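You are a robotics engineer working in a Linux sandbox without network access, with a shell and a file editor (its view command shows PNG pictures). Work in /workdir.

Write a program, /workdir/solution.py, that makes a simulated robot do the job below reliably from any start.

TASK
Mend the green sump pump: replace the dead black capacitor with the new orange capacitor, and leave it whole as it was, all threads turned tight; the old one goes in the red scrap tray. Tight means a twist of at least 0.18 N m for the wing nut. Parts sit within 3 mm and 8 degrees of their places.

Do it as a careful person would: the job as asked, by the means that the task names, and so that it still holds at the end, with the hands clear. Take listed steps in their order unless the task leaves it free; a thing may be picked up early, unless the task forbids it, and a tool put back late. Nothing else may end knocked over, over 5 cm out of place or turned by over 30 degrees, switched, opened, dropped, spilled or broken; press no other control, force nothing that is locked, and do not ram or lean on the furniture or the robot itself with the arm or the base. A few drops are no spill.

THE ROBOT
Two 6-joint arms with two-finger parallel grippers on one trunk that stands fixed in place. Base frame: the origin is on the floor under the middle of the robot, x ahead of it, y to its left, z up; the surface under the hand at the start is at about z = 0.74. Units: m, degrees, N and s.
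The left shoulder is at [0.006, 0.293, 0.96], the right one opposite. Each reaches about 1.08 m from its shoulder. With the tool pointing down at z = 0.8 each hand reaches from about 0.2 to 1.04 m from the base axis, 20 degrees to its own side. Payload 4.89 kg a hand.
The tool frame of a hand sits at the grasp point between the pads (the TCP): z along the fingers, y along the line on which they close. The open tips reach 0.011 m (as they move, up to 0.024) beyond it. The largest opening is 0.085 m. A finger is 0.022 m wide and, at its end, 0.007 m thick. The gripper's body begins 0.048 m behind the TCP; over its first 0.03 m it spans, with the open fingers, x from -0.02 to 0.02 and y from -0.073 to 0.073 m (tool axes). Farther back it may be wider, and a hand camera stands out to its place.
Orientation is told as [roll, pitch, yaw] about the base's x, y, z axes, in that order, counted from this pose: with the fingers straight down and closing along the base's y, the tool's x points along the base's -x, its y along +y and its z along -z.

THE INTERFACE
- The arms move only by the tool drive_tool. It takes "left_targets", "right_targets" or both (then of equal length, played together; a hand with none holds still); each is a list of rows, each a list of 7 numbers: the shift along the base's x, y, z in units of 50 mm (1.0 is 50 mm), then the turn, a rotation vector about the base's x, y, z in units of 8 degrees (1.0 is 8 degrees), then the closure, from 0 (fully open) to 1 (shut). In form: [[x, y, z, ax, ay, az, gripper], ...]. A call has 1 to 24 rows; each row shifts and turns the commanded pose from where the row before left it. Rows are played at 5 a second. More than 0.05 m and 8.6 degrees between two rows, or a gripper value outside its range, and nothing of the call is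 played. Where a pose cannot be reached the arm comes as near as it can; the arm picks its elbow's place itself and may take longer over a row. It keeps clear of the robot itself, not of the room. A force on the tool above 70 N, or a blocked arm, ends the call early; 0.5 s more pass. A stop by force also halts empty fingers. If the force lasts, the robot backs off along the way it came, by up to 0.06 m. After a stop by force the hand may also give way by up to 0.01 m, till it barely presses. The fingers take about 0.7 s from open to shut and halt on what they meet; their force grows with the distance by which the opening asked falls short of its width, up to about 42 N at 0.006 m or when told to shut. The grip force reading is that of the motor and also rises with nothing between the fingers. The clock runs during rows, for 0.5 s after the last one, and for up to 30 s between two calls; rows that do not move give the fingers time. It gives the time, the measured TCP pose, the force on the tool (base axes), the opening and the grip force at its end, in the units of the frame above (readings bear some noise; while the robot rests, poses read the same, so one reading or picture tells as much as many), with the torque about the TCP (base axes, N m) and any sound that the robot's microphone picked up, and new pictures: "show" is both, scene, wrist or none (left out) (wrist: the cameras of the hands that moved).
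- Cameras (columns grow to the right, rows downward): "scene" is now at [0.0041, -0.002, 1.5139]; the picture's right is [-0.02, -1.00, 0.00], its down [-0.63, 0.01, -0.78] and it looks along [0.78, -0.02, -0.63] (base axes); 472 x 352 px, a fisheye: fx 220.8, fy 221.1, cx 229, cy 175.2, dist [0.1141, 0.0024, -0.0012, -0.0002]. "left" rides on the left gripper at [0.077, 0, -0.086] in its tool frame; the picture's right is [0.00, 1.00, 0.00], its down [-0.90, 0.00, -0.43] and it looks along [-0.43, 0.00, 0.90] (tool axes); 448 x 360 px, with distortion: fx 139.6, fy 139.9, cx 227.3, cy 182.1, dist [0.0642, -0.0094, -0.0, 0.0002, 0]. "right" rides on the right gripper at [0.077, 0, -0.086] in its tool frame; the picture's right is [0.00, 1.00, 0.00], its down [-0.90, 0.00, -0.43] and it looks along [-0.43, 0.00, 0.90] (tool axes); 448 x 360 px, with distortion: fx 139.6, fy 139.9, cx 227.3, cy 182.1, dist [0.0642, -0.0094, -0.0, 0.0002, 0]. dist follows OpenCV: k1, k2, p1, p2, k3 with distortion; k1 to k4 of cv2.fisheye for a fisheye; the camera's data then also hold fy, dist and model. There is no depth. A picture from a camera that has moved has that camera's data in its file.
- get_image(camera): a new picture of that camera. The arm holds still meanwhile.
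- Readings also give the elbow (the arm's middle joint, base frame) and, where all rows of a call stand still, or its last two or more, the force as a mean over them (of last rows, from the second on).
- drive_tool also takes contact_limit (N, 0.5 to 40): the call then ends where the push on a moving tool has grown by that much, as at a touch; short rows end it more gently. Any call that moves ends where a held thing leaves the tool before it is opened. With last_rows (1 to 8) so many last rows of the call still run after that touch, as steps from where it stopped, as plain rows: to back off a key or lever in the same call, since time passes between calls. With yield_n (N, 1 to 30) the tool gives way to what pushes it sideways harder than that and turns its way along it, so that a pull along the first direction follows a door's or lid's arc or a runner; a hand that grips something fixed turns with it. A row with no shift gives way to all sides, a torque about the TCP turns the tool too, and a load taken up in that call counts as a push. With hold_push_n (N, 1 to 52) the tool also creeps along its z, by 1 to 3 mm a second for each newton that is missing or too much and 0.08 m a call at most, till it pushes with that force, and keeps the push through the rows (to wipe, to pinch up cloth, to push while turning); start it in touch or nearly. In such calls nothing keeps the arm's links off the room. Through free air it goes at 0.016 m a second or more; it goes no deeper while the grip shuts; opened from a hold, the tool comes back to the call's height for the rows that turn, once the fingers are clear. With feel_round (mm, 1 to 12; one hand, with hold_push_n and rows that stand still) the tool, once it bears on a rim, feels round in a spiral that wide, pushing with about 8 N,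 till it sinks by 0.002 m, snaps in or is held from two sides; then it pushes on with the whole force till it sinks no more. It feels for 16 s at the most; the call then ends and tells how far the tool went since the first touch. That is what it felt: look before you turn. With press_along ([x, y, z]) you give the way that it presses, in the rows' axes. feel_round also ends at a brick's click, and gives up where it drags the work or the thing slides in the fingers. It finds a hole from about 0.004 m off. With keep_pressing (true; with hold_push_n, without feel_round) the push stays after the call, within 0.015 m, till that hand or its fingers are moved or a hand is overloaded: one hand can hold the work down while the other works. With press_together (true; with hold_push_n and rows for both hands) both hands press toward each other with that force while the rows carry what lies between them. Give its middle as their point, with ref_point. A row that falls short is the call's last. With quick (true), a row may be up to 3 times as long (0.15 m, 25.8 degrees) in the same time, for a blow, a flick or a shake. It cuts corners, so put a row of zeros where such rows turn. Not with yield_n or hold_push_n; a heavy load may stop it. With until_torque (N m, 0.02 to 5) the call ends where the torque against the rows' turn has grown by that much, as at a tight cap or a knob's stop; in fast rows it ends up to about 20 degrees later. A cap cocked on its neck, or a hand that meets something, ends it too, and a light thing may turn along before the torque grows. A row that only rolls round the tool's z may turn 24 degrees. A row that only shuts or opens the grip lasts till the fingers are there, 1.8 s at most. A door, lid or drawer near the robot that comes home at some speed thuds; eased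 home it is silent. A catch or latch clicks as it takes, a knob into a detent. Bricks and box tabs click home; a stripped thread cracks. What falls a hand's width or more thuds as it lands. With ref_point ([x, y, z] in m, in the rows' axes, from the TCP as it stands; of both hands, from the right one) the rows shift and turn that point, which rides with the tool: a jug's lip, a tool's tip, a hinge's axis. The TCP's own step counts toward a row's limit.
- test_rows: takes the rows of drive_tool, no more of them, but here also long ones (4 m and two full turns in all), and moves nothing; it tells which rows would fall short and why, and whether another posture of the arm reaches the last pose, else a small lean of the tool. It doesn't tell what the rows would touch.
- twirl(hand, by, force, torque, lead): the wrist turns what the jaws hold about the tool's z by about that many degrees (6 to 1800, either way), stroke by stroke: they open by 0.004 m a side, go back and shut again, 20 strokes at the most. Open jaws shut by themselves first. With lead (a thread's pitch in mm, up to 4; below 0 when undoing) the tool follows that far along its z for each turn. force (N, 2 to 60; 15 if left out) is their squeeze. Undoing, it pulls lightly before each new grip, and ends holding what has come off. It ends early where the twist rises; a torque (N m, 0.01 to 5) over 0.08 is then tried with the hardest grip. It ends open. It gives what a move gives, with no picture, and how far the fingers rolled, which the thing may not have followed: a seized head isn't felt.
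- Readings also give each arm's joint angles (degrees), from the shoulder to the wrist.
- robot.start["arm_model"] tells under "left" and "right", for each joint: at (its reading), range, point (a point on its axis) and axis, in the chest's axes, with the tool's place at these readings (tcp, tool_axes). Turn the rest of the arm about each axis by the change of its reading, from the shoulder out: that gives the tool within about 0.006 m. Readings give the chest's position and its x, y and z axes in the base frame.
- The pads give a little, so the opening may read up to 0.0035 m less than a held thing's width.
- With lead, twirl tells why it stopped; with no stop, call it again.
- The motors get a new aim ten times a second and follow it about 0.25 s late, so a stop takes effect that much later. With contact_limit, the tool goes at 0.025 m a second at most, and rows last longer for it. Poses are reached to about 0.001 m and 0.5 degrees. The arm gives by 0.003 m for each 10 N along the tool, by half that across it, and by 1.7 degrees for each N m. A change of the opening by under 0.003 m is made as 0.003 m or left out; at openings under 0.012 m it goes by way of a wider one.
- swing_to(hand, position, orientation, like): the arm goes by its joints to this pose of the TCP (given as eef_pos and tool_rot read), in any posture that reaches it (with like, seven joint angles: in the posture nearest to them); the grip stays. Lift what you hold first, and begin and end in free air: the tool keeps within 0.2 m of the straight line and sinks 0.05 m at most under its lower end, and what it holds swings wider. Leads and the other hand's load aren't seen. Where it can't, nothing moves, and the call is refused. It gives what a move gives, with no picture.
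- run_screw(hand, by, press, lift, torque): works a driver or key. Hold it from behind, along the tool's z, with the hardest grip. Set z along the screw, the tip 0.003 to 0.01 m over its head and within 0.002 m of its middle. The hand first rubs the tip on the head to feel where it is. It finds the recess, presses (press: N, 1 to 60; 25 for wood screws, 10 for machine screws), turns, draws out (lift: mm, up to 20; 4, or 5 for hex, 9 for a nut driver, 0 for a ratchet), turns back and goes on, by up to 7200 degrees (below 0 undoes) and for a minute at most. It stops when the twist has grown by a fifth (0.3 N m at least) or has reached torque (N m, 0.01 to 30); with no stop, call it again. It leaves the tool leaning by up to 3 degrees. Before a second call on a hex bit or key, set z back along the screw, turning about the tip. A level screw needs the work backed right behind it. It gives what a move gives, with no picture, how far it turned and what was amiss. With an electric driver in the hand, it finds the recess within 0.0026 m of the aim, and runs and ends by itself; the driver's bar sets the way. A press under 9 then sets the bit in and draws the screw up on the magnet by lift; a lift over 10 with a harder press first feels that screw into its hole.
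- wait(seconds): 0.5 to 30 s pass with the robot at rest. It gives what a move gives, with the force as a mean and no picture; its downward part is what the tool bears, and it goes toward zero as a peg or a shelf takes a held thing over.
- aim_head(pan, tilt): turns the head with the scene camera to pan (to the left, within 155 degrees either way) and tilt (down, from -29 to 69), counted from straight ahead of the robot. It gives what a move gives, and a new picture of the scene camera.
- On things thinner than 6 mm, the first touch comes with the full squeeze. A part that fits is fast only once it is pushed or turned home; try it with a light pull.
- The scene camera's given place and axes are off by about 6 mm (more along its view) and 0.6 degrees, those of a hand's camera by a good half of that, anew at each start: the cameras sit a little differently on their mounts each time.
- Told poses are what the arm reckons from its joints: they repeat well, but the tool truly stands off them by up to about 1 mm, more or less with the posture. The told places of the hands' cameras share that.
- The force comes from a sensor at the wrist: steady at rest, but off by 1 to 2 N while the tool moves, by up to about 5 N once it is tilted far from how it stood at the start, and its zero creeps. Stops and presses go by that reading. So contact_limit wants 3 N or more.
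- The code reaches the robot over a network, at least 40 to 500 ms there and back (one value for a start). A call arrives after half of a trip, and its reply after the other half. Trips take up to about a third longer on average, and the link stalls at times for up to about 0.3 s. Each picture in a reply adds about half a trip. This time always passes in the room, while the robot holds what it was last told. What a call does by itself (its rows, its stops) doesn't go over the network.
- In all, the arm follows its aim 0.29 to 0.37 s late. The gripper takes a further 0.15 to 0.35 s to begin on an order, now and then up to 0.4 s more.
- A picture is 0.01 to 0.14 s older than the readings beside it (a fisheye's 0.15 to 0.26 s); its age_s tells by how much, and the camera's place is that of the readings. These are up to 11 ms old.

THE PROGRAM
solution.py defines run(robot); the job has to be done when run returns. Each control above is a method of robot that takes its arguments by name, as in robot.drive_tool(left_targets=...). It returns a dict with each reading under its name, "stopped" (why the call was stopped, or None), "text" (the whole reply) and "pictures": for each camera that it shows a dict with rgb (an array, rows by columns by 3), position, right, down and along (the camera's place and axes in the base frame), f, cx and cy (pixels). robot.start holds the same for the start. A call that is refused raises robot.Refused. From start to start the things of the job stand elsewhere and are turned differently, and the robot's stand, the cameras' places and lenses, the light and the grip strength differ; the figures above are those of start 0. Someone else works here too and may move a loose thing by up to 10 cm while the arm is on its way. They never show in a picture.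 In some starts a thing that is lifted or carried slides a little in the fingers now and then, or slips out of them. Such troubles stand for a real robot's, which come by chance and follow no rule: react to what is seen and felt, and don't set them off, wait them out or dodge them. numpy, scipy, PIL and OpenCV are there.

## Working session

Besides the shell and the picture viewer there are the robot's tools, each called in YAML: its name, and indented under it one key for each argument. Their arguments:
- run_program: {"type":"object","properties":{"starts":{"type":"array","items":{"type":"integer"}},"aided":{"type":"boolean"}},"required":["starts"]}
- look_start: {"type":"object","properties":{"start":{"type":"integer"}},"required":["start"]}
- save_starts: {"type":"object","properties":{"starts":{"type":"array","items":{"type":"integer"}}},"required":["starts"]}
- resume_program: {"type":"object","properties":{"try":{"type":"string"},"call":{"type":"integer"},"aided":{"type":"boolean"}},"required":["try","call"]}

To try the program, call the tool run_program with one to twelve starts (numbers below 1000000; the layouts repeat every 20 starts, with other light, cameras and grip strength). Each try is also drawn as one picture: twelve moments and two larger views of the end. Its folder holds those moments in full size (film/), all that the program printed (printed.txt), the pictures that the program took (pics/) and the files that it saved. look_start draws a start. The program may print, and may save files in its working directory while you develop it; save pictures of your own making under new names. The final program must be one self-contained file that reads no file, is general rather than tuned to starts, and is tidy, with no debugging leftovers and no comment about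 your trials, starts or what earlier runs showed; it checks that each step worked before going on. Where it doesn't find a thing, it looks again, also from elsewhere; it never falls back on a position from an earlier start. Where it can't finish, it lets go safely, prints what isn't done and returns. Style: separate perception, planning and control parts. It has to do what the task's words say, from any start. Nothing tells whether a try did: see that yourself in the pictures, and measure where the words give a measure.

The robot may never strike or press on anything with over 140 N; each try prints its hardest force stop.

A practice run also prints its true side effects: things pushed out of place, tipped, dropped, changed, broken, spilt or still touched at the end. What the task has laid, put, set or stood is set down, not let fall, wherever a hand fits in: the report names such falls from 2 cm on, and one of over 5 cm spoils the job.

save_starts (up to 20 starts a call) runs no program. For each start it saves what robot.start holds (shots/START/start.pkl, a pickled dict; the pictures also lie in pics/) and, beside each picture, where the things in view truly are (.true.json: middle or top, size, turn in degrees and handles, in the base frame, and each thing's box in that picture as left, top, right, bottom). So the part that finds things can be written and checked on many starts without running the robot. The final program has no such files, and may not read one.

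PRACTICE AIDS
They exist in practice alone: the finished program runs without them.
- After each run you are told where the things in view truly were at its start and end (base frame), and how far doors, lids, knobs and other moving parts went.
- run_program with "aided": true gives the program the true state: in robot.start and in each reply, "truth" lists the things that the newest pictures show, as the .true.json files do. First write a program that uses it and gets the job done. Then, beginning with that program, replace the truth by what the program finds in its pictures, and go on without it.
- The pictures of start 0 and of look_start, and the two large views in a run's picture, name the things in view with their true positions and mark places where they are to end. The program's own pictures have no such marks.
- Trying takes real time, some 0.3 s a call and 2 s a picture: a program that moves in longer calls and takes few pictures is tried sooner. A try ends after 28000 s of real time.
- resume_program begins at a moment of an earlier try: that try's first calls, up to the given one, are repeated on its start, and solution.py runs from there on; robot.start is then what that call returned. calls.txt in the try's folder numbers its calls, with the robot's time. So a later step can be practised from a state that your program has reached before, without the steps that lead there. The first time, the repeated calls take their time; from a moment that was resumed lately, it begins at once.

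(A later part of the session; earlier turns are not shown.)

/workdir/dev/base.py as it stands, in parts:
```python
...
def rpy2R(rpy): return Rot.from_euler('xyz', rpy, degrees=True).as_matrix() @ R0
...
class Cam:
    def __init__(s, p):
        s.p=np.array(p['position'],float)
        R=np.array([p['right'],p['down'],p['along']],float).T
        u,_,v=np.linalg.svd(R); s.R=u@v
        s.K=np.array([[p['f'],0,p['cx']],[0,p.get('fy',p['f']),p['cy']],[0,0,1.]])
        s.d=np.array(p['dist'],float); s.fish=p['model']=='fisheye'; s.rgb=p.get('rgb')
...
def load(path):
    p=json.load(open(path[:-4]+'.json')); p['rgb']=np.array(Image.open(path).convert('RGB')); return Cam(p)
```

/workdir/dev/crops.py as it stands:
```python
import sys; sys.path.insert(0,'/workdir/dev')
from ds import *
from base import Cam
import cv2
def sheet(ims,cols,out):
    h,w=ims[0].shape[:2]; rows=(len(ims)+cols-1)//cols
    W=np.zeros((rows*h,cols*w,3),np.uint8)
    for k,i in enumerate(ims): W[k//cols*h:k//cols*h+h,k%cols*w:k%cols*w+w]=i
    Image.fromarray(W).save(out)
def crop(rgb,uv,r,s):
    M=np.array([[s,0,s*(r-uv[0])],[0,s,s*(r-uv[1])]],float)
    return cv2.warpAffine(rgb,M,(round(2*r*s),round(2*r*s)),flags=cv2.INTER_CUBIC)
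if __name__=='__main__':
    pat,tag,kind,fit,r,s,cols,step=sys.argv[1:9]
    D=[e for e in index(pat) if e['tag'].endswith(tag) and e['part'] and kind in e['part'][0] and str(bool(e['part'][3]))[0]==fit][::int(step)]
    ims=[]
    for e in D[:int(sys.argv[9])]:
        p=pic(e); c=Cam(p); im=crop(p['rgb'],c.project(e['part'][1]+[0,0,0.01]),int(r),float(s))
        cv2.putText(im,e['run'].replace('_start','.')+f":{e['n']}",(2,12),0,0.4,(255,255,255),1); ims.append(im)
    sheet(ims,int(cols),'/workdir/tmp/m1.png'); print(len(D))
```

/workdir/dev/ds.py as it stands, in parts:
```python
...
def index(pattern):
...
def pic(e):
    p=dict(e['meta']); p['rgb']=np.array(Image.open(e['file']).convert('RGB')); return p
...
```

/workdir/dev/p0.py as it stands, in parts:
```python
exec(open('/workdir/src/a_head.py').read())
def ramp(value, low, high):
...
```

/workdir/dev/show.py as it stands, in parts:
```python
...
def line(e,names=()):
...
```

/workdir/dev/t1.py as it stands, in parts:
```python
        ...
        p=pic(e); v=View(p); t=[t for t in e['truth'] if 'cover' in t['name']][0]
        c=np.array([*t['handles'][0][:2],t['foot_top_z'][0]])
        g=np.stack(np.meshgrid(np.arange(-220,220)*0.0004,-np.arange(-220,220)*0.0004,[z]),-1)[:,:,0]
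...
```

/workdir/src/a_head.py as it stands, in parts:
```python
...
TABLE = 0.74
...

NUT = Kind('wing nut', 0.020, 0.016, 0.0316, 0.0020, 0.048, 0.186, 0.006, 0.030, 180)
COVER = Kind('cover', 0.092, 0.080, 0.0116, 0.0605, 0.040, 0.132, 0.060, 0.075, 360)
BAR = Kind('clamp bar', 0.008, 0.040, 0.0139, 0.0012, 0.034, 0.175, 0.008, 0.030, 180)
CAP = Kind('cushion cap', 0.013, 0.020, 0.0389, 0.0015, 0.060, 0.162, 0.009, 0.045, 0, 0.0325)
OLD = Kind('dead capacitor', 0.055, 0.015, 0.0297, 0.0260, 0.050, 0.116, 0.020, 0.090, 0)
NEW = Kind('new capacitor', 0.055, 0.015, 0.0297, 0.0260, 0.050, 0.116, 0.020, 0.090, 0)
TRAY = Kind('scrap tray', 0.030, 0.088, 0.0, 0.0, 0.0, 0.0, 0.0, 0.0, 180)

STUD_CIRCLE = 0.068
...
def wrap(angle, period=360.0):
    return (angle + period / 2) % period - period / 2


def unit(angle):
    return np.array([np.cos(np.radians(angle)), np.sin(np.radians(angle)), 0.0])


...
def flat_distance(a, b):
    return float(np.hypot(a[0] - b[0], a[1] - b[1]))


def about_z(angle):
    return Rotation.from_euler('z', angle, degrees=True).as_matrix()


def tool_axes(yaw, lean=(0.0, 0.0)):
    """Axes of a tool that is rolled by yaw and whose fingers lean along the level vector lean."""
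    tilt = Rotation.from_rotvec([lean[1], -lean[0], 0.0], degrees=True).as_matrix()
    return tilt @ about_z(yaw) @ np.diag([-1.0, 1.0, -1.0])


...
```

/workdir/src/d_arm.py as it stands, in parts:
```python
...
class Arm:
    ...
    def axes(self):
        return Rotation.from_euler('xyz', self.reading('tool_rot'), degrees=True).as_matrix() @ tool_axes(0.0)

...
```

View /workdir/tmp/m1.png

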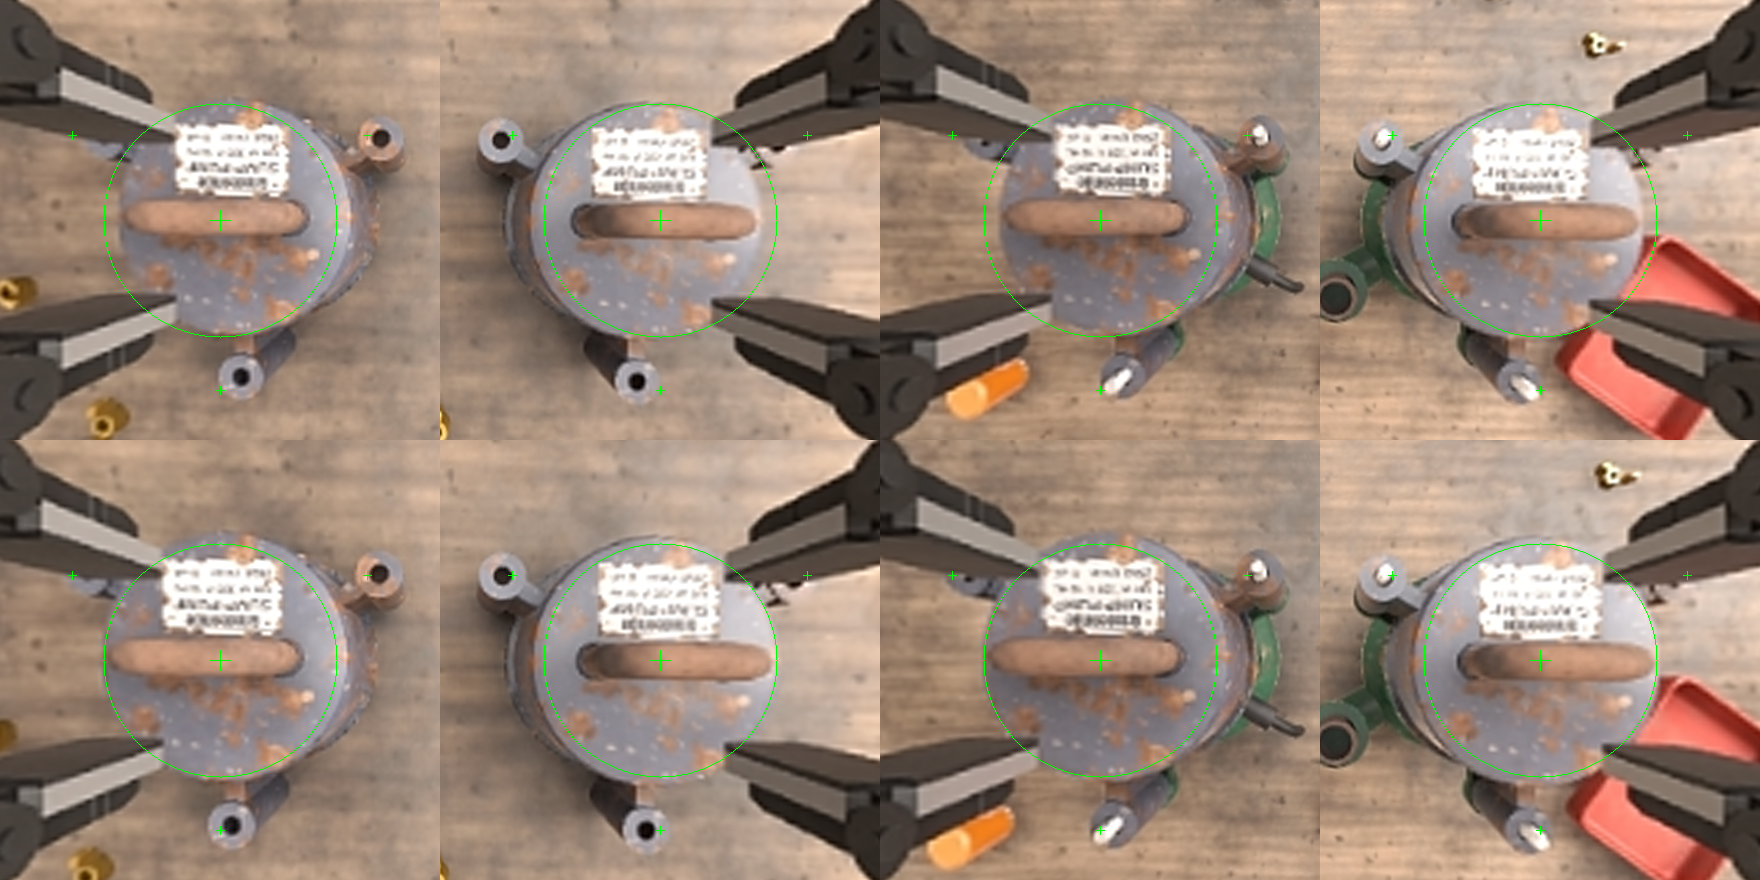

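```bash
cd /workdir && cat > src/b_perception.py <<'E'
# ======================================================================================
# Perception
# ======================================================================================

def ramp(value, low, high):
    return np.clip((value - low) / (high - low), 0.0, 1.0)


# How much a pixel looks like a colour, from how much redder, yellower and lighter than the wood it is.
COLOURS = {
    'brass': lambda red, yellow, light: np.maximum(
        ramp(yellow, 0.12, 0.52) * ramp(red, 0.46, 0.30) * ramp(red, -0.30, -0.15),
        ramp(light, 0.40, 0.60) * ramp(yellow, -0.10, 0.0) * ramp(red, 0.10, 0.0)),
    'orange': lambda red, yellow, light: ramp(red + 0.3 * yellow, 0.12, 0.44) * ramp(yellow, 0.05, 0.20),
    'red': lambda red, yellow, light: ramp(red, 0.15, 0.55) * ramp(yellow, 0.45, 0.25),
    'green': lambda red, yellow, light: ramp(red, -0.22, -0.42) * ramp(yellow, -0.35, -0.2),
    'white': lambda red, yellow, light: ramp(light, 0.15, 0.55) * ramp(red + np.abs(yellow), 0.45, 0.25),
    'steel': lambda red, yellow, light: ramp(red + yellow, -0.08, -0.36) * ramp(light, -1.0, -0.6),
    'black': lambda red, yellow, light: np.maximum(ramp(light, -0.25, -0.70), ramp(red + yellow, -0.12, -0.32))
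    * ramp(np.abs(red), 0.40, 0.28),
    'hole': lambda red, yellow, light: ramp(light, -0.1, -1.1),
    'wood': lambda red, yellow, light: ramp(np.hypot(red + 0.03, yellow + 0.04), 0.24, 0.18)
    * ramp(np.abs(light), 0.65, 0.55),
}
COLOURS['bore'] = lambda *tones: 1 - COLOURS['brass'](*tones)


def ring(radius, *heights, x=0.0, y=0.0):
    return np.array([(x, y, z) + radius * unit(angle) for z in heights for angle in range(0, 360, 20)])


def block(xs, ys, zs):
    return np.array(list(product(xs, ys, zs)), float)


def wing(side):
    outline = ((0.0045, 0.002), (0.0075, 0.002), (0.0158, 0.0135), (0.0158, 0.020), (0.011, 0.020), (0.0045, 0.010))
    return np.array([(x, side * y, z) for x in (-0.00175, 0.00175) for y, z in outline])


def ears(colour, radius, height):
    return [(colour, ring(radius, height, x=x, y=y)) for x, y, _ in (STUD_CIRCLE * unit(a) for a in (30, 150, 270))]


# Each part as convex pieces of one colour, later ones hiding earlier ones. The last gives its own colour.
SHAPES = {
    NUT: [('brass', np.vstack([ring(0.0075, 0.0), ring(0.0055, 0.010)])), ('bore', ring(0.0028, 0.010)),
          ('brass', wing(1)), ('brass', wing(-1))],
    COVER: [*ears('hole', 0.0036, 0.048), ('steel', ring(0.047, 0.057)),
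            ('white', block((-0.023, 0.023), (0.0095, 0.0375), [0.057]))],
    BAR: [('white', np.vstack([ring(0.007, 0.0, 0.008, x=x) for x in (-0.033, 0.033)]))],
    CAP: [('red', ring(0.0195, 0.0, 0.013))],
    OLD: [('black', ring(0.015, 0.0, 0.055))],
    NEW: [('orange', ring(0.015, 0.0, 0.055))],
    TRAY: [('red', block((-0.055, 0.055), (-0.070, 0.070), (0.0, 0.030)))],
}


class View:
    """One picture: its camera, and its colours relative to the wood of the table."""

    def __init__(self, picture, shift=0.0):
        self.origin = np.asarray(picture['position'], float) + shift
        self.axes = np.array([picture['right'], picture['down'], picture['along']], float).T
        self.focal = np.array([picture['f'], picture.get('fy', picture['f'])], float)
        self.middle = np.array([picture['cx'], picture['cy']], float)
        terms = np.append(picture.get('dist', []), np.zeros(5))
        if picture.get('model') == 'fisheye':
            self.angles = np.linspace(0.0, 1.5, 400)
            slope, terms = self.angles, terms[:4]
        else:
            self.angles = np.linspace(0.0, 1.15, 400)
            slope, terms = np.tan(self.angles), terms[[0, 1, 4]]
        self.radii = np.maximum.accumulate(slope * np.polyval([*terms[::-1], 1.0], slope ** 2))
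        logs = np.log(cv2.GaussianBlur(np.asarray(picture['rgb'], np.float32), (0, 0), 0.6) + 8)
        self.size = np.array(logs.shape[1::-1])
        tones = np.dstack([logs[..., 0] - logs[..., 1], logs[..., 1] - logs[..., 2], logs.mean(axis=2)])
        self.tones = tones - self._wood(tones)
        self._maps = {}

    def _wood(self, tones):
        pixels = np.mgrid[4:self.size[0]:8, 4:self.size[1]:8].reshape(2, -1).T
        x, y, _ = self.on_plane(pixels, TABLE).T
        samples = tones[pixels[:, 1], pixels[:, 0]]
        lit = samples[:, 2] > np.percentile(samples[:, 2], 75) - 0.8
        on_table = lit & (np.abs(x - 0.68) < 0.33) & (np.abs(y) < 0.45)
        return np.median(samples[on_table if on_table.sum() > 40 else lit], axis=0)

    def project(self, points):
        local = (points - self.origin) @ self.axes
        aside = np.maximum(np.hypot(local[..., 0], local[..., 1]), 1e-9)
        radius = np.interp(np.arctan2(aside, local[..., 2]), self.angles, self.radii)
        return self.middle + self.focal * local[..., :2] * (radius / aside)[..., None]

    def rays(self, pixels):
        offset = (pixels - self.middle) / self.focal
        radius = np.maximum(np.linalg.norm(offset, axis=-1, keepdims=True), 1e-9)
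        angle = np.interp(radius, self.radii, self.angles)
        return np.concatenate([offset / radius * np.sin(angle), np.cos(angle)], axis=-1) @ self.axes.T

    def on_plane(self, pixels, z):
        rays = self.rays(pixels)
        return self.origin + rays * (z - self.origin[2]) / np.minimum(rays[..., 2:], -1e-3)

    def colour(self, name):
        if name not in self._maps:
            likeness = COLOURS[name](*np.moveaxis(self.tones, 2, 0)).astype(np.float32)
            self._maps[name] = cv2.GaussianBlur(likeness, (0, 0), 0.7)
        return self._maps[name]

    def shows(self, name, points):
        """Tells for each point whether the picture has that colour where the point would be."""
        pixels = np.rint(self.project(points)).astype(int)
        inside = np.all((pixels >= 0) & (pixels < self.size), axis=-1)
        column, row = np.moveaxis(np.clip(pixels, 0, self.size - 1), -1, 0)
        return inside & (self.colour(name)[row, column] > 0.5)

    def blobs(self, name):
        """Middles and areas of the patches that have that colour."""
        mask = cv2.morphologyEx((self.colour(name) > 0.45).astype(np.uint8), cv2.MORPH_CLOSE, np.ones((3, 3)))
        _, _, stats, middles = cv2.connectedComponentsWithStats(mask)
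        return zip(middles[1:], stats[1:, cv2.CC_STAT_AREA])


@dataclass
class Sighting:
    """A part as a picture shows it. One that has tipped over is tilted toward its yaw."""
    pos: np.ndarray
    yaw: float
    tilt: float = 0.0
    quality: float = 0.0


class Match:
    """Draws a shape into a patch of a picture, and rates how well the colours agree."""

    def __init__(self, view, shape, points):
        self.view, self.shape = view, shape
        self.names = list(dict.fromkeys(name for name, _ in shape))
        self.vertices = np.vstack([vertices for _, vertices in shape])
        self.breaks = np.cumsum([len(vertices) for _, vertices in shape])[:-1]
        pixels = view.project(points)
        self.corner = pixels.min(axis=0) - 5
        extent = pixels.max(axis=0) + 5 - self.corner
        self.zoom = min(4.0, 260 / extent.max())
        warp = np.hstack([np.eye(2), -self.corner[:, None]]) * self.zoom
        self.canvas = tuple(int(length) for length in extent * self.zoom)
        self.maps = [cv2.warpAffine(view.colour(name), warp, self.canvas, borderValue=0.4) for name in self.names]

    def draw(self, pos, axes):
        pixels = (self.view.project(pos + self.vertices @ axes.T) - self.corner) * self.zoom
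        labels = np.full(self.canvas[::-1], 255, np.uint8)
        for (name, _), piece in zip(self.shape, np.split(np.rint(pixels * 16).astype(np.int32), self.breaks)):
            cv2.fillConvexPoly(labels, cv2.convexHull(piece), self.names.index(name), shift=4)
        return labels

    def score(self, pos, axes):
        labels = self.draw(pos, axes)
        return sum(float((likeness[labels == k] - 0.5).sum()) for k, likeness in enumerate(self.maps))

    def quality(self, pos, axes):
        """How much more of the shape's own colour there is within its outline than just around it."""
        labels, own = self.draw(pos, axes), self.names.index(self.shape[-1][0])
        inside = labels == own
        gap = cv2.distanceTransform((~inside).astype(np.uint8), cv2.DIST_L2, 3) / self.zoom
        around = (gap > 1.0) & (gap < 4.5)
        if not inside.any() or not around.any():
            return 0.0
        others = [likeness[labels == k].mean() for k, likeness in enumerate(self.maps) if self.names[k] == 'steel']
        return float(self.maps[own][inside].mean() - self.maps[own][around].mean()) * min([1.0] + [2 * x for x in others])


def climb(score, start, steps, halvings):
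    """Pattern search for the highest score."""
    best, top = np.array(start, float), score(np.array(start, float))
    moves = [sign * move for move in np.diag(steps) if move.any() for sign in (1, -1)]
    for scale in 0.5 ** np.arange(halvings):
        for _ in range(6):
            before = top
            for move in moves:
                value = score(best + move * scale)
                if value > top:
                    best, top = best + move * scale, value
            if top == before:
                break
    return top, best


def fit_part(view, kind, middle, floor, tilt):
    """Best pose, at this tilt and on a floor of this height, of a part whose own colour is seen about middle."""
    shape = [piece for piece in SHAPES[kind] if not tilt or piece[0] != 'bore']
    vertices = np.vstack([piece for _, piece in shape]) @ attitude(0.0, tilt).T
    own = np.vstack([piece for name, piece in shape if name == shape[-1][0]]) @ attitude(0.0, tilt).T
    pivot = (own.min(axis=0) + own.max(axis=0)) / 2
    z = floor - min(0.0, vertices[:, 2].min()) if tilt else floor
    x, y, _ = view.on_plane(middle, z + pivot[2])
    span = np.linalg.norm((vertices - pivot)[:, :2], axis=1).max()
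    match = Match(view, shape, ring(1.1 * span + 0.010, floor, z + vertices[:, 2].max(), x=x, y=y))

    def pose(state):
        return np.array([*state[:2], z]) - about_z(state[2]) @ (pivot * (1, 1, 0)), attitude(state[2], tilt)

    def score(state):
        return match.score(*pose(state))

    period = 360 if 0 < tilt < 180 else kind.period
    steps = np.array([0.003, 0.003, 10.0 if period else 0.0])
    tries = [climb(score, (x, y, yaw), steps, 1) for yaw in range(0, max(period, 1), 30)]
    tries = [climb(score, state, steps / 2, 5) for _, state in sorted(tries, key=lambda found: -found[0])[:2]]
    state = max(tries, key=lambda found: found[0])[1]
    return Sighting(pose(state)[0], wrap(state[2]), tilt, match.quality(*pose(state)))


def sightings(view, kind, near, radius, tilts=(0.0,)):
    """Parts of this kind that stand within radius of near, on a floor of its height. The nearest comes first."""
    name, own = SHAPES[kind][-1][0], np.vstack([piece for name, piece in SHAPES[kind] if name == SHAPES[kind][-1][0]])
    centre = (own.min(axis=0) + own.max(axis=0)) / 2
    middles = []
    for middle, area in view.blobs(name):
        spot = view.on_plane(middle, near[2] + centre[2])
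        expected = cv2.contourArea(cv2.convexHull(view.project(spot + own - centre).astype(np.float32)))
        if flat_distance(spot, near) < radius + kind.radius and 0.2 * expected < area < 2.5 * expected + 10:
            middles.append(middle)
    if kind is not COVER:
        middles.append(view.project(near + centre))
    fits = [max((fit_part(view, kind, middle, near[2], tilt) for tilt in tilts), key=lambda seen: seen.quality)
            for middle in middles]
    fits = [seen for seen in fits if seen.quality > 0.3 and flat_distance(seen.pos, near) < radius]
    return sorted(fits, key=lambda seen: flat_distance(seen.pos, near) - 0.05 * seen.quality)


E
cat >> src/a_head.py <<'E'
E
python3 - <<'E'
s=open('/workdir/src/a_head.py').read()
s=s.replace('''def tool_axes(yaw''','''def attitude(yaw, tilt):
    """Axes of a part that is turned by yaw and has tipped that way by tilt."""
    cos, sin = np.cos(np.radians(tilt)), np.sin(np.radians(tilt))
    return about_z(yaw) @ np.array([[cos, 0.0, sin], [0.0, 1.0, 0.0], [-sin, 0.0, cos]])


def tool_axes(yaw''')
s=s.replace("""    return Rotation.from_euler('z', angle, degrees=True).as_matrix()""","""    cos, sin, _ = unit(angle)
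    return np.array([[cos, -sin, 0.0], [sin, cos, 0.0], [0.0, 0.0, 1.0]])""")
open('/workdir/src/a_head.py','w').write(s)
E
cat > dev/per.py <<'E'
import sys,time; sys.path.insert(0,'/workdir/dev')
from crops import *
from base import rpy2R
exec(open('/workdir/src/a_head.py').read()); exec(open('/workdir/src/b_perception.py').read())
KINDS={k.name:k for k in (NUT,COVER,BAR,CAP,OLD,NEW,TRAY)}
NAMES = {'wing nut':'wing nut','cover':'cover','clamp bar':'bar','cushion cap':'cushion','dead capacitor':'black','new capacitor':'orange','scrap tray':'tray'}
def things(truth, kind):
    out=[]
    for t in truth:
        if NAMES[kind.name] in t['name']:
            if 'top' in t: p=np.array([*t['top'][:2],TABLE])
            elif kind is COVER: p=np.array([*t['handles'][0][:2],t['foot_top_z'][0]])
            else: p=np.array([*t['centre'][:2],t['foot_top_z'][0]])
            out.append((p,t['yaw']+(180 if kind is COVER else 90 if kind is NUT else 0),t.get('tilt',0)))
    return out
def overlay(p,v,kind,s,r,size=180,text='',colour=None):
    uv=v.project(s.pos+attitude(s.yaw,s.tilt)@[0,0,kind.height/2]); sc=size/2/r
    base=p['rgb'] if colour is None else np.dstack([(v.colour(colour)*255).astype(np.uint8)]*3)
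    im=crop(base,uv,r,sc)
    for n,piece in SHAPES[kind]:
        q=(v.project(s.pos+piece@attitude(s.yaw,s.tilt).T)-uv+r)*sc
        cv2.polylines(im,[cv2.convexHull(np.rint(q*16).astype(np.int32))],True,(0,255,0),1,cv2.LINE_AA,4)
    cv2.putText(im,text,(2,12),0,0.4,(255,255,0),1)
    return im
E
cat > dev/t2.py <<'E'
from per import *
kind=KINDS[[k for k in KINDS if sys.argv[1] in k][0]]; fit=sys.argv[2]=='T'; r=int(sys.argv[3])
D=[e for e in index('02*')+index('018*') if e['tag'].endswith('measure') and e['part'] and e['part'][0]==kind.name and bool(e['part'][3])==fit]
pairs=[(a,b) for a,b in zip(D,D[1:]) if a['run']==b['run'] and b['n']-a['n']==2][::int(sys.argv[4]) if len(sys.argv)>4 else 1]
rows=[];t0=time.time();rec=[]
for a,b in pairs:
    ss=[]
    T=things(a['truth'],kind) or things(b['truth'],kind)
    if not T: continue
    tp,ty,_=min(T,key=lambda t:flat_distance(t[0],a['part'][1]))
    for e in (a,b):
        p=pic(e); v=View(p); S=sightings(v,kind,tp,0.02)
        s=S[0] if S else Sighting(tp,ty); ss.append(s); rec.append((s.quality,e,s))
    err=((ss[0].pos+ss[1].pos)/2-tp)[:2]*1000
    b_=(rpy2R(a['rot']).T@(ss[0].pos-ss[1].pos)/2)[:2]*1000
    ye=[wrap(s.yaw-ty,kind.period) if kind.period else 0 for s in ss]
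    rows.append((a['run'],a['n'],*err,*b_,*ye,ss[0].quality,ss[1].quality))
    if 'v' in sys.argv: print(a['run'],a['n'],np.round(rows[-1][2:],2))
R=np.array([r_[2:] for r_ in rows])
print(len(R),'time/fit',round((time.time()-t0)/len(R)/2,3),'mean',np.round(R.mean(0),2),'std',np.round(R.std(0),2),'maxabs',np.round(np.abs(R).max(0),2),'minq',np.round(R[:,-2:].min(),2))
rec.sort(key=lambda x:x[0]); ims=[]
sel=rec[:10]+rec[10::max(1,len(rec)//10)][:10]
for grp in (sel[:10],sel[10:]):
  for col in (None,SHAPES[kind][-1][0]):
    for q,e,s in grp:
        p=pic(e); ims.append(overlay(p,View(p),kind,s,r,text=f"{e['run'][1:].replace('_start','.')}:{e['n']} {q:.2f}",colour=col))
sheet(ims,10,'/workdir/tmp/m1.png')
E
cd dev && python3 t2.py nut T 26 1 v
```

```text
020_start1 7 [ 0.32  0.64 -0.22  1.23  1.25  2.5   0.59  0.62]
020_start1 9 [-0.89  1.5  -1.86  0.78  2.5   0.    0.62  0.65]
020_start1 11 [0.75 0.24 0.23 0.86 6.25 3.75 0.57 0.62]
020_start1 13 [ 1.44 -1.72  2.02  1.92  3.75  5.62  0.62  0.51]
020_start1 15 [ 0.38  0.19 -0.25  1.01 -2.19  0.31  0.6   0.62]
020_start12 7 [ 1.59 -0.75  1.01  1.5  -1.88 40.    0.66  0.43]
020_start12 9 [-1.02 -1.36 -1.45  1.03 40.    1.25  0.43  0.66]
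020_start12 11 [-0.   -0.37  3.21  2.67 11.25  0.    0.4   0.59]
020_start12 13 [ 1.67 -0.25  4.41  1.52  0.    4.06  0.59  0.45]
020_start12 15 [-0.5  -0.55  2.67  2.47 -2.5   0.62  0.57  0.62]
020_start3 7 [-0.67  0.64  0.51 -2.63 -1.25  0.    0.68  0.59]
020_start3 9 [ 1.84 -0.65  2.01 -0.61  0.   -1.25  0.59  0.71]
020_start3 11 [ 0.43  0.03  0.77 -2.55  8.75  0.62  0.31  0.61]
020_start3 13 [-1.13  1.43 -1.33 -2.62  0.62  2.81  0.61  0.5 ]
020_start3 15 [-0.25  0.33  0.31 -2.88 -2.5   3.12  0.59  0.65]
021_start20 7 [-0.9  -0.01 -0.61 -1.08  0.    0.    0.68  0.61]
021_start20 9 [-0.24  0.37  0.09 -1.18  0.    0.    0.61  0.69]
021_start20 11 [-0.55 -0.53  0.2  -0.7   3.75  0.31  0.57  0.61]
021_start20 13 [-1.84 -0.61 -0.74  0.19  0.31  2.81  0.61  0.57]
021_start20 15 [-1.13 -0.38 -0.39 -1.28  0.    0.31  0.62  0.63]
021_start21 7 [-0.36  0.17  1.72 -0.47  0.62  2.5   0.58  0.58]
021_start21 9 [ 0.07  0.22  2.16 -0.36  2.5  -0.31  0.58  0.69]
021_start21 11 [ 0.24  0.19  2.39 -0.29  6.56  0.94  0.53  0.6 ]
021_start21 13 [-0.52  1.5   0.97 -0.82  0.94  2.5   0.6   0.46]
021_start21 15 [-0.35  0.06  1.62 -0.53 -1.88  0.94  0.59  0.62]
021_start22 7 [ 0.19 -0.43  1.64 -3.13  0.    2.5   0.51  0.55]
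021_start22 9 [ 0.19 -0.51  0.99 -3.32  2.5  -5.    0.55  0.61]
021_start22 11 [ 0.97 -0.53  1.63 -3.56  5.    0.31  0.51  0.58]
021_start22 13 [-1.   -1.48  0.74 -1.56  0.31  5.    0.58  0.47]
021_start22 15 [ 0.42 -0.46  0.48 -3.39 -2.5   1.25  0.59  0.64]
021_start23 7 [ 1.47  0.35  3.16  1.83 -0.62 -0.31  0.69  0.69]
021_start23 9 [ 1.54 -2.18  2.61  3.71 -0.31 -0.94  0.69  0.76]
021_start23 11 [ 1.78 -0.79  4.01  1.73  2.19  2.19  0.51  0.67]
021_start23 13 [ 3.    1.93  3.2  -1.15  2.19  0.    0.67  0.51]
021_start23 15 [ 1.5  -0.46  3.02  1.65 -0.31  0.31  0.68  0.66]
021_start24 7 [-0.5   0.1   2.02 -0.03 -2.5  -5.    0.67  0.51]
021_start24 9 [-2.06 -0.48  0.32 -0.39 -5.    0.    0.51  0.64]
021_start24 11 [-0.01 -0.26  2.37 -0.65  6.25  0.31  0.39  0.56]
021_start24 13 [ 0.33 -0.93  3.07 -0.34  0.31  8.12  0.56  0.42]
021_start24 15 [-0.86  0.44  2.64 -1.69  8.75  1.25  0.53  0.59]
021_start25 7 [ 0.53  0.17  5.37 -0.11  0.62  0.    0.51  0.64]
021_start25 9 [-0.9  -0.44  4.16  0.1   0.   -0.31  0.64  0.71]
021_start25 11 [ 0.36 -0.2   4.86 -0.88  5.    1.88  0.49  0.65]
021_start25 13 [-2.04 -2.87  4.74  2.71  1.88 -3.75  0.65  0.45]
021_start25 15 [-0.39  0.32  4.11 -0.7  -2.19 -1.56  0.53  0.53]
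021_start27 7 [-0.03  0.19 -3.45 -3.96 -0.31  0.31  0.68  0.68]
021_start27 9 [ 6.34 -0.93  1.76 -0.34  0.31 -0.62  0.68  0.78]
021_start27 11 [ 0.83  0.03 -2.86 -3.52  4.38  0.    0.4   0.66]
021_start27 13 [-1.07  1.91 -5.51 -3.75  0.    4.38  0.66  0.49]
021_start27 15 [ 0.2   0.05 -3.89 -3.81 -0.62  2.19  0.66  0.67]
021_start28 7 [ 0.2   0.79 -5.74 -1.34 -0.31 -1.25  0.66  0.56]
021_start28 9 [ 1.89  3.78 -3.27 -2.55 -1.25 -0.31  0.56  0.68]
021_start28 11 [ 0.29  1.33 -5.57 -0.92  2.5   2.5   0.58  0.53]
021_start28 13 [-0.54 -1.98 -4.08  2.15  2.5   3.75  0.53  0.67]
021_start28 15 [-0.38  0.45 -6.39 -1.42  5.94  0.    0.54  0.58]
021_start29 7 [ 0.46 -0.77  0.17 -1.78  2.5   0.    0.59  0.61]
021_start29 9 [-0.49  0.42 -0.8  -2.5   0.    0.    0.61  0.67]
021_start29 11 [ 0.51 -0.68  0.11 -1.92  7.5   2.81  0.52  0.62]
021_start29 13 [-1.4  -2.25 -0.35  0.51  2.81 10.62  0.62  0.51]
021_start29 15 [-0.19 -0.66 -0.39 -2.15 -1.88  1.88  0.62  0.65]
021_start30 7 [ 0.07 -0.16  0.58  1.   -0.62  4.06  0.68  0.62]
021_start30 9 [0.15 0.05 0.53 0.91 4.06 0.   0.62 0.72]
021_start30 11 [0.1  0.1  0.73 1.01 5.   3.12 0.54 0.62]
021_start30 13 [0.47 0.68 0.64 0.33 3.12 5.94 0.62 0.56]
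021_start30 15 [-0.28  0.14  0.64  0.84 -1.25  1.56  0.62  0.63]
021_start31 7 [ 0.14 -0.43 -1.14  0.26 -0.94  1.88  0.61  0.56]
021_start31 9 [-1.79  0.94 -3.35 -0.17  1.88  1.56  0.56  0.63]
021_start31 11 [ 0.61 -0.17 -0.77 -0.1   4.38  2.5   0.52  0.56]
021_start31 13 [ 0.84 -3.35  1.46  2.18  2.5   3.75  0.56  0.64]
021_start31 15 [ 0.09 -0.59 -0.94  0.08 -2.5  -2.5   0.59  0.59]
021_start33 7 [ 0.68  0.2   1.68 -0.84  0.62 -2.19  0.71  0.6 ]
021_start33 9 [ 2.47 -1.25  2.8   1.01 -2.19 -1.25  0.6   0.74]
021_start33 11 [ 1.17  0.01  1.7  -0.95  2.81  2.5   0.62  0.62]
021_start33 13 [ 0.36  2.69 -0.64 -2.48  2.5   2.81  0.62  0.72]
021_start33 15 [ 1.08 -0.18  1.73 -1.24 -0.31  0.94  0.62  0.66]
018_start0 7 [ 0.29 -0.5  -1.31 -0.26 -0.62 -3.12  0.69  0.66]
018_start0 9 [ 1.88 -0.4   0.19  0.25 -3.12  0.    0.66  0.73]
018_start0 11 [ 0.59 -0.69 -0.84 -0.67  2.5   0.    0.52  0.64]
018_start0 13 [ 0.39 -0.41 -1.18 -0.75  0.    3.75  0.64  0.52]
018_start0 15 [ 0.28 -0.56 -1.2  -0.76 -1.88  0.62  0.65  0.65]
018_start1 7 [ 0.32  0.64 -0.22  1.23  1.25  2.5   0.59  0.62]
018_start1 9 [-0.89  1.5  -1.86  0.78  2.5   0.    0.62  0.65]
018_start1 11 [0.75 0.24 0.23 0.86 6.25 3.75 0.57 0.62]
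018_start1 13 [ 1.4  -1.72  1.99  1.95  3.75  4.06  0.62  0.52]
018_start1 15 [ 0.5   0.19 -0.19  1.04 -2.81  0.    0.61  0.63]
018_start12 7 [ 1.82 -0.65  0.98  1.27 -1.25 38.12  0.66  0.42]
018_start12 9 [-0.83 -1.25 -1.55  0.78 38.12 -1.25  0.42  0.66]
018_start12 11 [ 0.04 -0.33  3.15  2.67  8.44  1.25  0.4   0.58]
018_start12 13 [ 1.78 -0.38  4.53  1.58  1.25  2.5   0.58  0.45]
018_start12 15 [-0.49 -0.36  2.5   2.6  -2.5   1.25  0.57  0.62]
018_start17 7 [ 0.22 -0.54  6.08  0.15  1.25  0.31  0.59  0.58]
018_start17 9 [-2.69  0.61  2.81  1.23  0.31 -1.25  0.58  0.65]
018_start17 11 [ 0.75 -0.47  5.74  0.43  2.5   2.5   0.55  0.6 ]
018_start17 13 [ 1.53 -0.12  6.12 -0.34  2.5   4.69  0.6   0.52]
018_start17 15 [ 0.34 -0.24  5.51  0.56 -2.5  -0.94  0.59  0.63]
018_start18 7 [ 0.75  0.15 -0.89 -0.69 -1.25 -0.62  0.71  0.69]
018_start18 9 [ 2.67 -0.47  0.59  0.71 -0.62 -0.62  0.69  0.75]
018_start18 11 [ 0.78  0.07 -0.39 -0.24  6.25  1.25  0.58  0.67]
018_start18 13 [ 0.63  1.25 -1.27 -1.05  1.25  6.56  0.67  0.49]
018_start18 15 [ 0.37  0.34 -0.8  -1.37  9.38  1.88  0.56  0.67]
018_start19 7 [-0.36  1.1   0.83  0.51  0.31 -0.94  0.69  0.63]
018_start19 9 [ 1.57 -0.49  2.17  2.52 -0.94 -0.62  0.63  0.74]
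018_start19 11 [-0.22  0.1   1.92  1.21  2.5   0.    0.51  0.63]
018_start19 13 [ 0.23  3.56  0.03 -1.74  0.    4.38  0.63  0.55]
018_start19 15 [-0.09  0.82  1.18  0.37 -0.31  4.69  0.64  0.65]
018_start2 7 [-0.01 -0.23  1.78 -2.76 -0.94  1.88  0.61  0.59]
018_start2 9 [ 1.17 -0.23  2.27 -3.47  1.88 -2.5   0.59  0.67]
018_start2 11 [ 0.84 -0.14  1.45 -3.49  4.06  2.81  0.6   0.63]
018_start2 13 [-1.93  0.44 -1.03 -2.16  2.81  4.38  0.63  0.59]
018_start2 15 [ 0.2  -0.61  0.95 -3.49 -0.94  1.56  0.64  0.68]
018_start5 7 [-0.48 -0.12 -1.46 -1.76 -0.94  0.    0.7   0.72]
018_start5 9 [ 3.32 -1.8   2.42 -1.22  0.   -0.94  0.72  0.78]
018_start5 11 [-0.1   0.04 -1.35 -1.74  1.25  0.    0.64  0.69]
018_start5 13 [ 1.31  2.54 -1.88 -4.56  0.   -5.    0.69  0.44]
018_start5 15 [-0.2  -0.12 -2.1  -2.03 -2.19  0.31  0.59  0.55]
018_start6 7 [-0.38 -0.39 -1.26  0.99 -0.94  2.19  0.67  0.58]
018_start6 9 [ 1.27 -0.27  0.45  0.53  2.19  0.31  0.58  0.72]
018_start6 11 [-0.19 -0.19 -0.64  1.27  1.25  2.5   0.56  0.54]
018_start6 13 [ 0.04  0.64 -1.    0.49  2.5   3.75  0.54  0.69]
018_start6 15 [-0.37 -0.45 -1.05  0.5   1.25  1.25  0.6   0.62]
018_start9 7 [ 0.56  0.05  0.78 -2.37  1.56  0.31  0.6   0.6 ]
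018_start9 9 [-1.81  1.12 -1.38 -2.38  0.31 -0.62  0.6   0.65]
018_start9 11 [ 0.51  0.04  1.46 -2.27  9.06  2.19  0.51  0.61]
018_start9 13 [-0.99 -2.01  1.63  0.27  2.19  8.75  0.61  0.54]
018_start9 15 [ 0.24  0.02  0.55 -2.48 -1.56 -2.19  0.63  0.62]
125 time/fit 0.082 mean [ 0.26 -0.07  0.6  -0.44  1.9   1.81  0.59  0.61] std [1.17 1.04 2.39 1.75 5.59 5.36 0.07 0.08] maxabs [ 6.34  3.78  6.39  4.56 40.   40.    0.72  0.78] minq 0.31
```

View /workdir/tmp/m1.png

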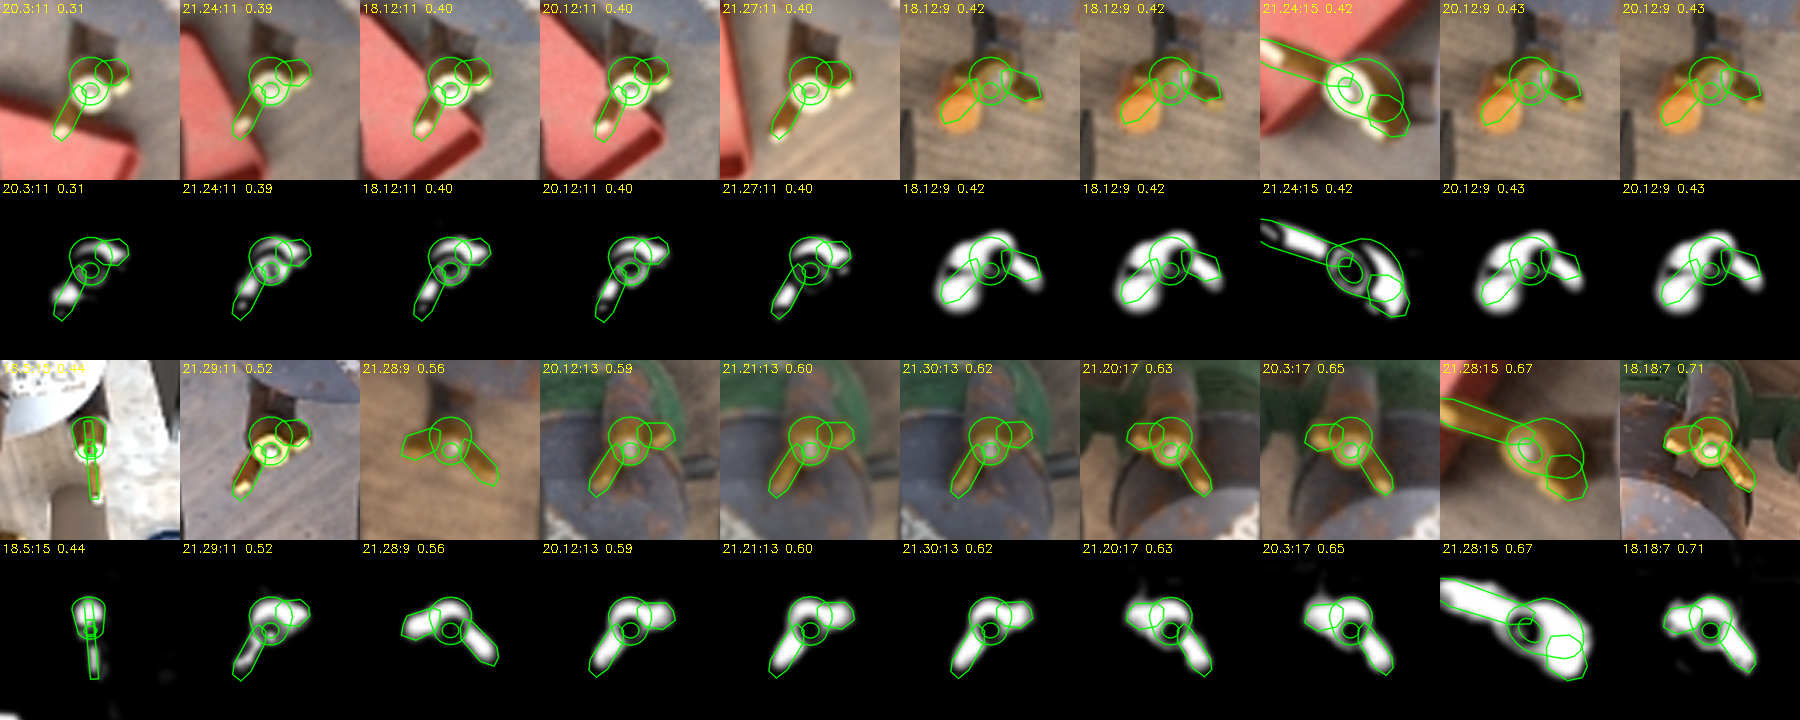

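```bash
cd /workdir/dev && sed -i "s/and b\['n'\]-a\['n'\]==2\]/and b['n']-a['n']==2 and flat_distance(a['pos'],b['pos'])<0.003]/" t2.py && cat > t3.py <<'E'
from per import *
D=[e for e in index('02*')+index('018*')+index('017*') if e['tag'].endswith('measure') and e['part'] and not e['load']]
S={}
for e in D:
    kind=KINDS[e['part'][0]]
    if kind is OLD and e['part'][3]: continue
    T=things(e['truth'],kind)
    if not T: continue
    tp,ty,_=min(T,key=lambda t:flat_distance(t[0],e['part'][1]))
    p=pic(e); v=View(p); ss=sightings(v,kind,tp,0.02)
    if not ss or (kind.period and abs(wrap(ss[0].yaw-ty,kind.period))>12): continue
    s=ss[0]; lab=np.zeros(v.size[::-1]*4,np.uint8); names=[]
    for n,piece in SHAPES[kind]:
        if n not in names: names.append(n)
        cv2.fillConvexPoly(lab,cv2.convexHull(np.rint((v.project(s.pos+piece@attitude(s.yaw,0).T)*4+1.5)).astype(np.int32)),names.index(n)+1)
    for k,n in enumerate(names):
        m=cv2.erode((lab==k+1).astype(np.uint8),np.ones((5,5)))[2::4,2::4]>0
        S.setdefault(kind.name[:5]+n,[]).append(v.tones[m])
    if not e['part'][3]:
        m=(cv2.dilate(lab,np.ones((81,81)))[2::4,2::4]>0)&~(cv2.dilate(lab,np.ones((25,25)))[2::4,2::4]>0)
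        if kind in (NUT,NEW,CAP): S.setdefault('around',[]).append(v.tones[m])
S={k:np.vstack(v) for k,v in S.items()}
pickle.dump(S,open('/workdir/tmp/samples.pkl','wb'))
E
python3 t3.py && cat > t4.py <<'E'
from per import *
S=pickle.load(open('/workdir/tmp/samples.pkl','rb'))
keys=sys.argv[1:] or list(S)
def panel(X,i,j,ri,rj,title):
    H,_,_=np.histogram2d(X[:,j],X[:,i],bins=(130,130),range=(rj,ri)); H=np.log1p(H*2e4/len(X)); H=(np.clip(H/4,0,1)*255).astype(np.uint8)[::-1]
    im=cv2.resize(cv2.applyColorMap(H,cv2.COLORMAP_INFERNO)[...,::-1],(260,260),interpolation=cv2.INTER_NEAREST).copy()
    for t in np.arange(-2,2.1,0.5):
        x=int((t-ri[0])/(ri[1]-ri[0])*260); y=int(260-(t-rj[0])/(rj[1]-rj[0])*260); c=(0,255,0) if abs(t)<.01 else (70,70,70)
        cv2.line(im,(x,0),(x,260),c,1); cv2.line(im,(0,y),(260,y),c,1)
    cv2.putText(im,title,(2,12),0,0.45,(255,255,255),1); return im
ims=[]
for i,j,ri,rj,t in ((0,1,(-0.6,1.4),(-0.6,1.6),'r/y'),(2,1,(-1.5,1.0),(-0.6,1.6),'l/y'),(2,0,(-1.5,1.0),(-0.6,1.4),'l/r')):
    ims+=[panel(S[k],i,j,ri,rj,k+' '+t) for k in keys]
sheet(ims,len(keys),'/workdir/tmp/m1.png'); print({k:len(v) for k,v in S.items()})
E
python3 t4.py 'wing brass' 'new corange' cushired around coversteel coverwhite clampwhite
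```

```text
{'wing brass': 43890, 'wing bore': 2135, 'coverhole': 2530, 'coversteel': 172767, 'coverwhite': 39014, 'clampwhite': 60378, 'cushired': 79066, 'new corange': 136791, 'around': 357487}
```

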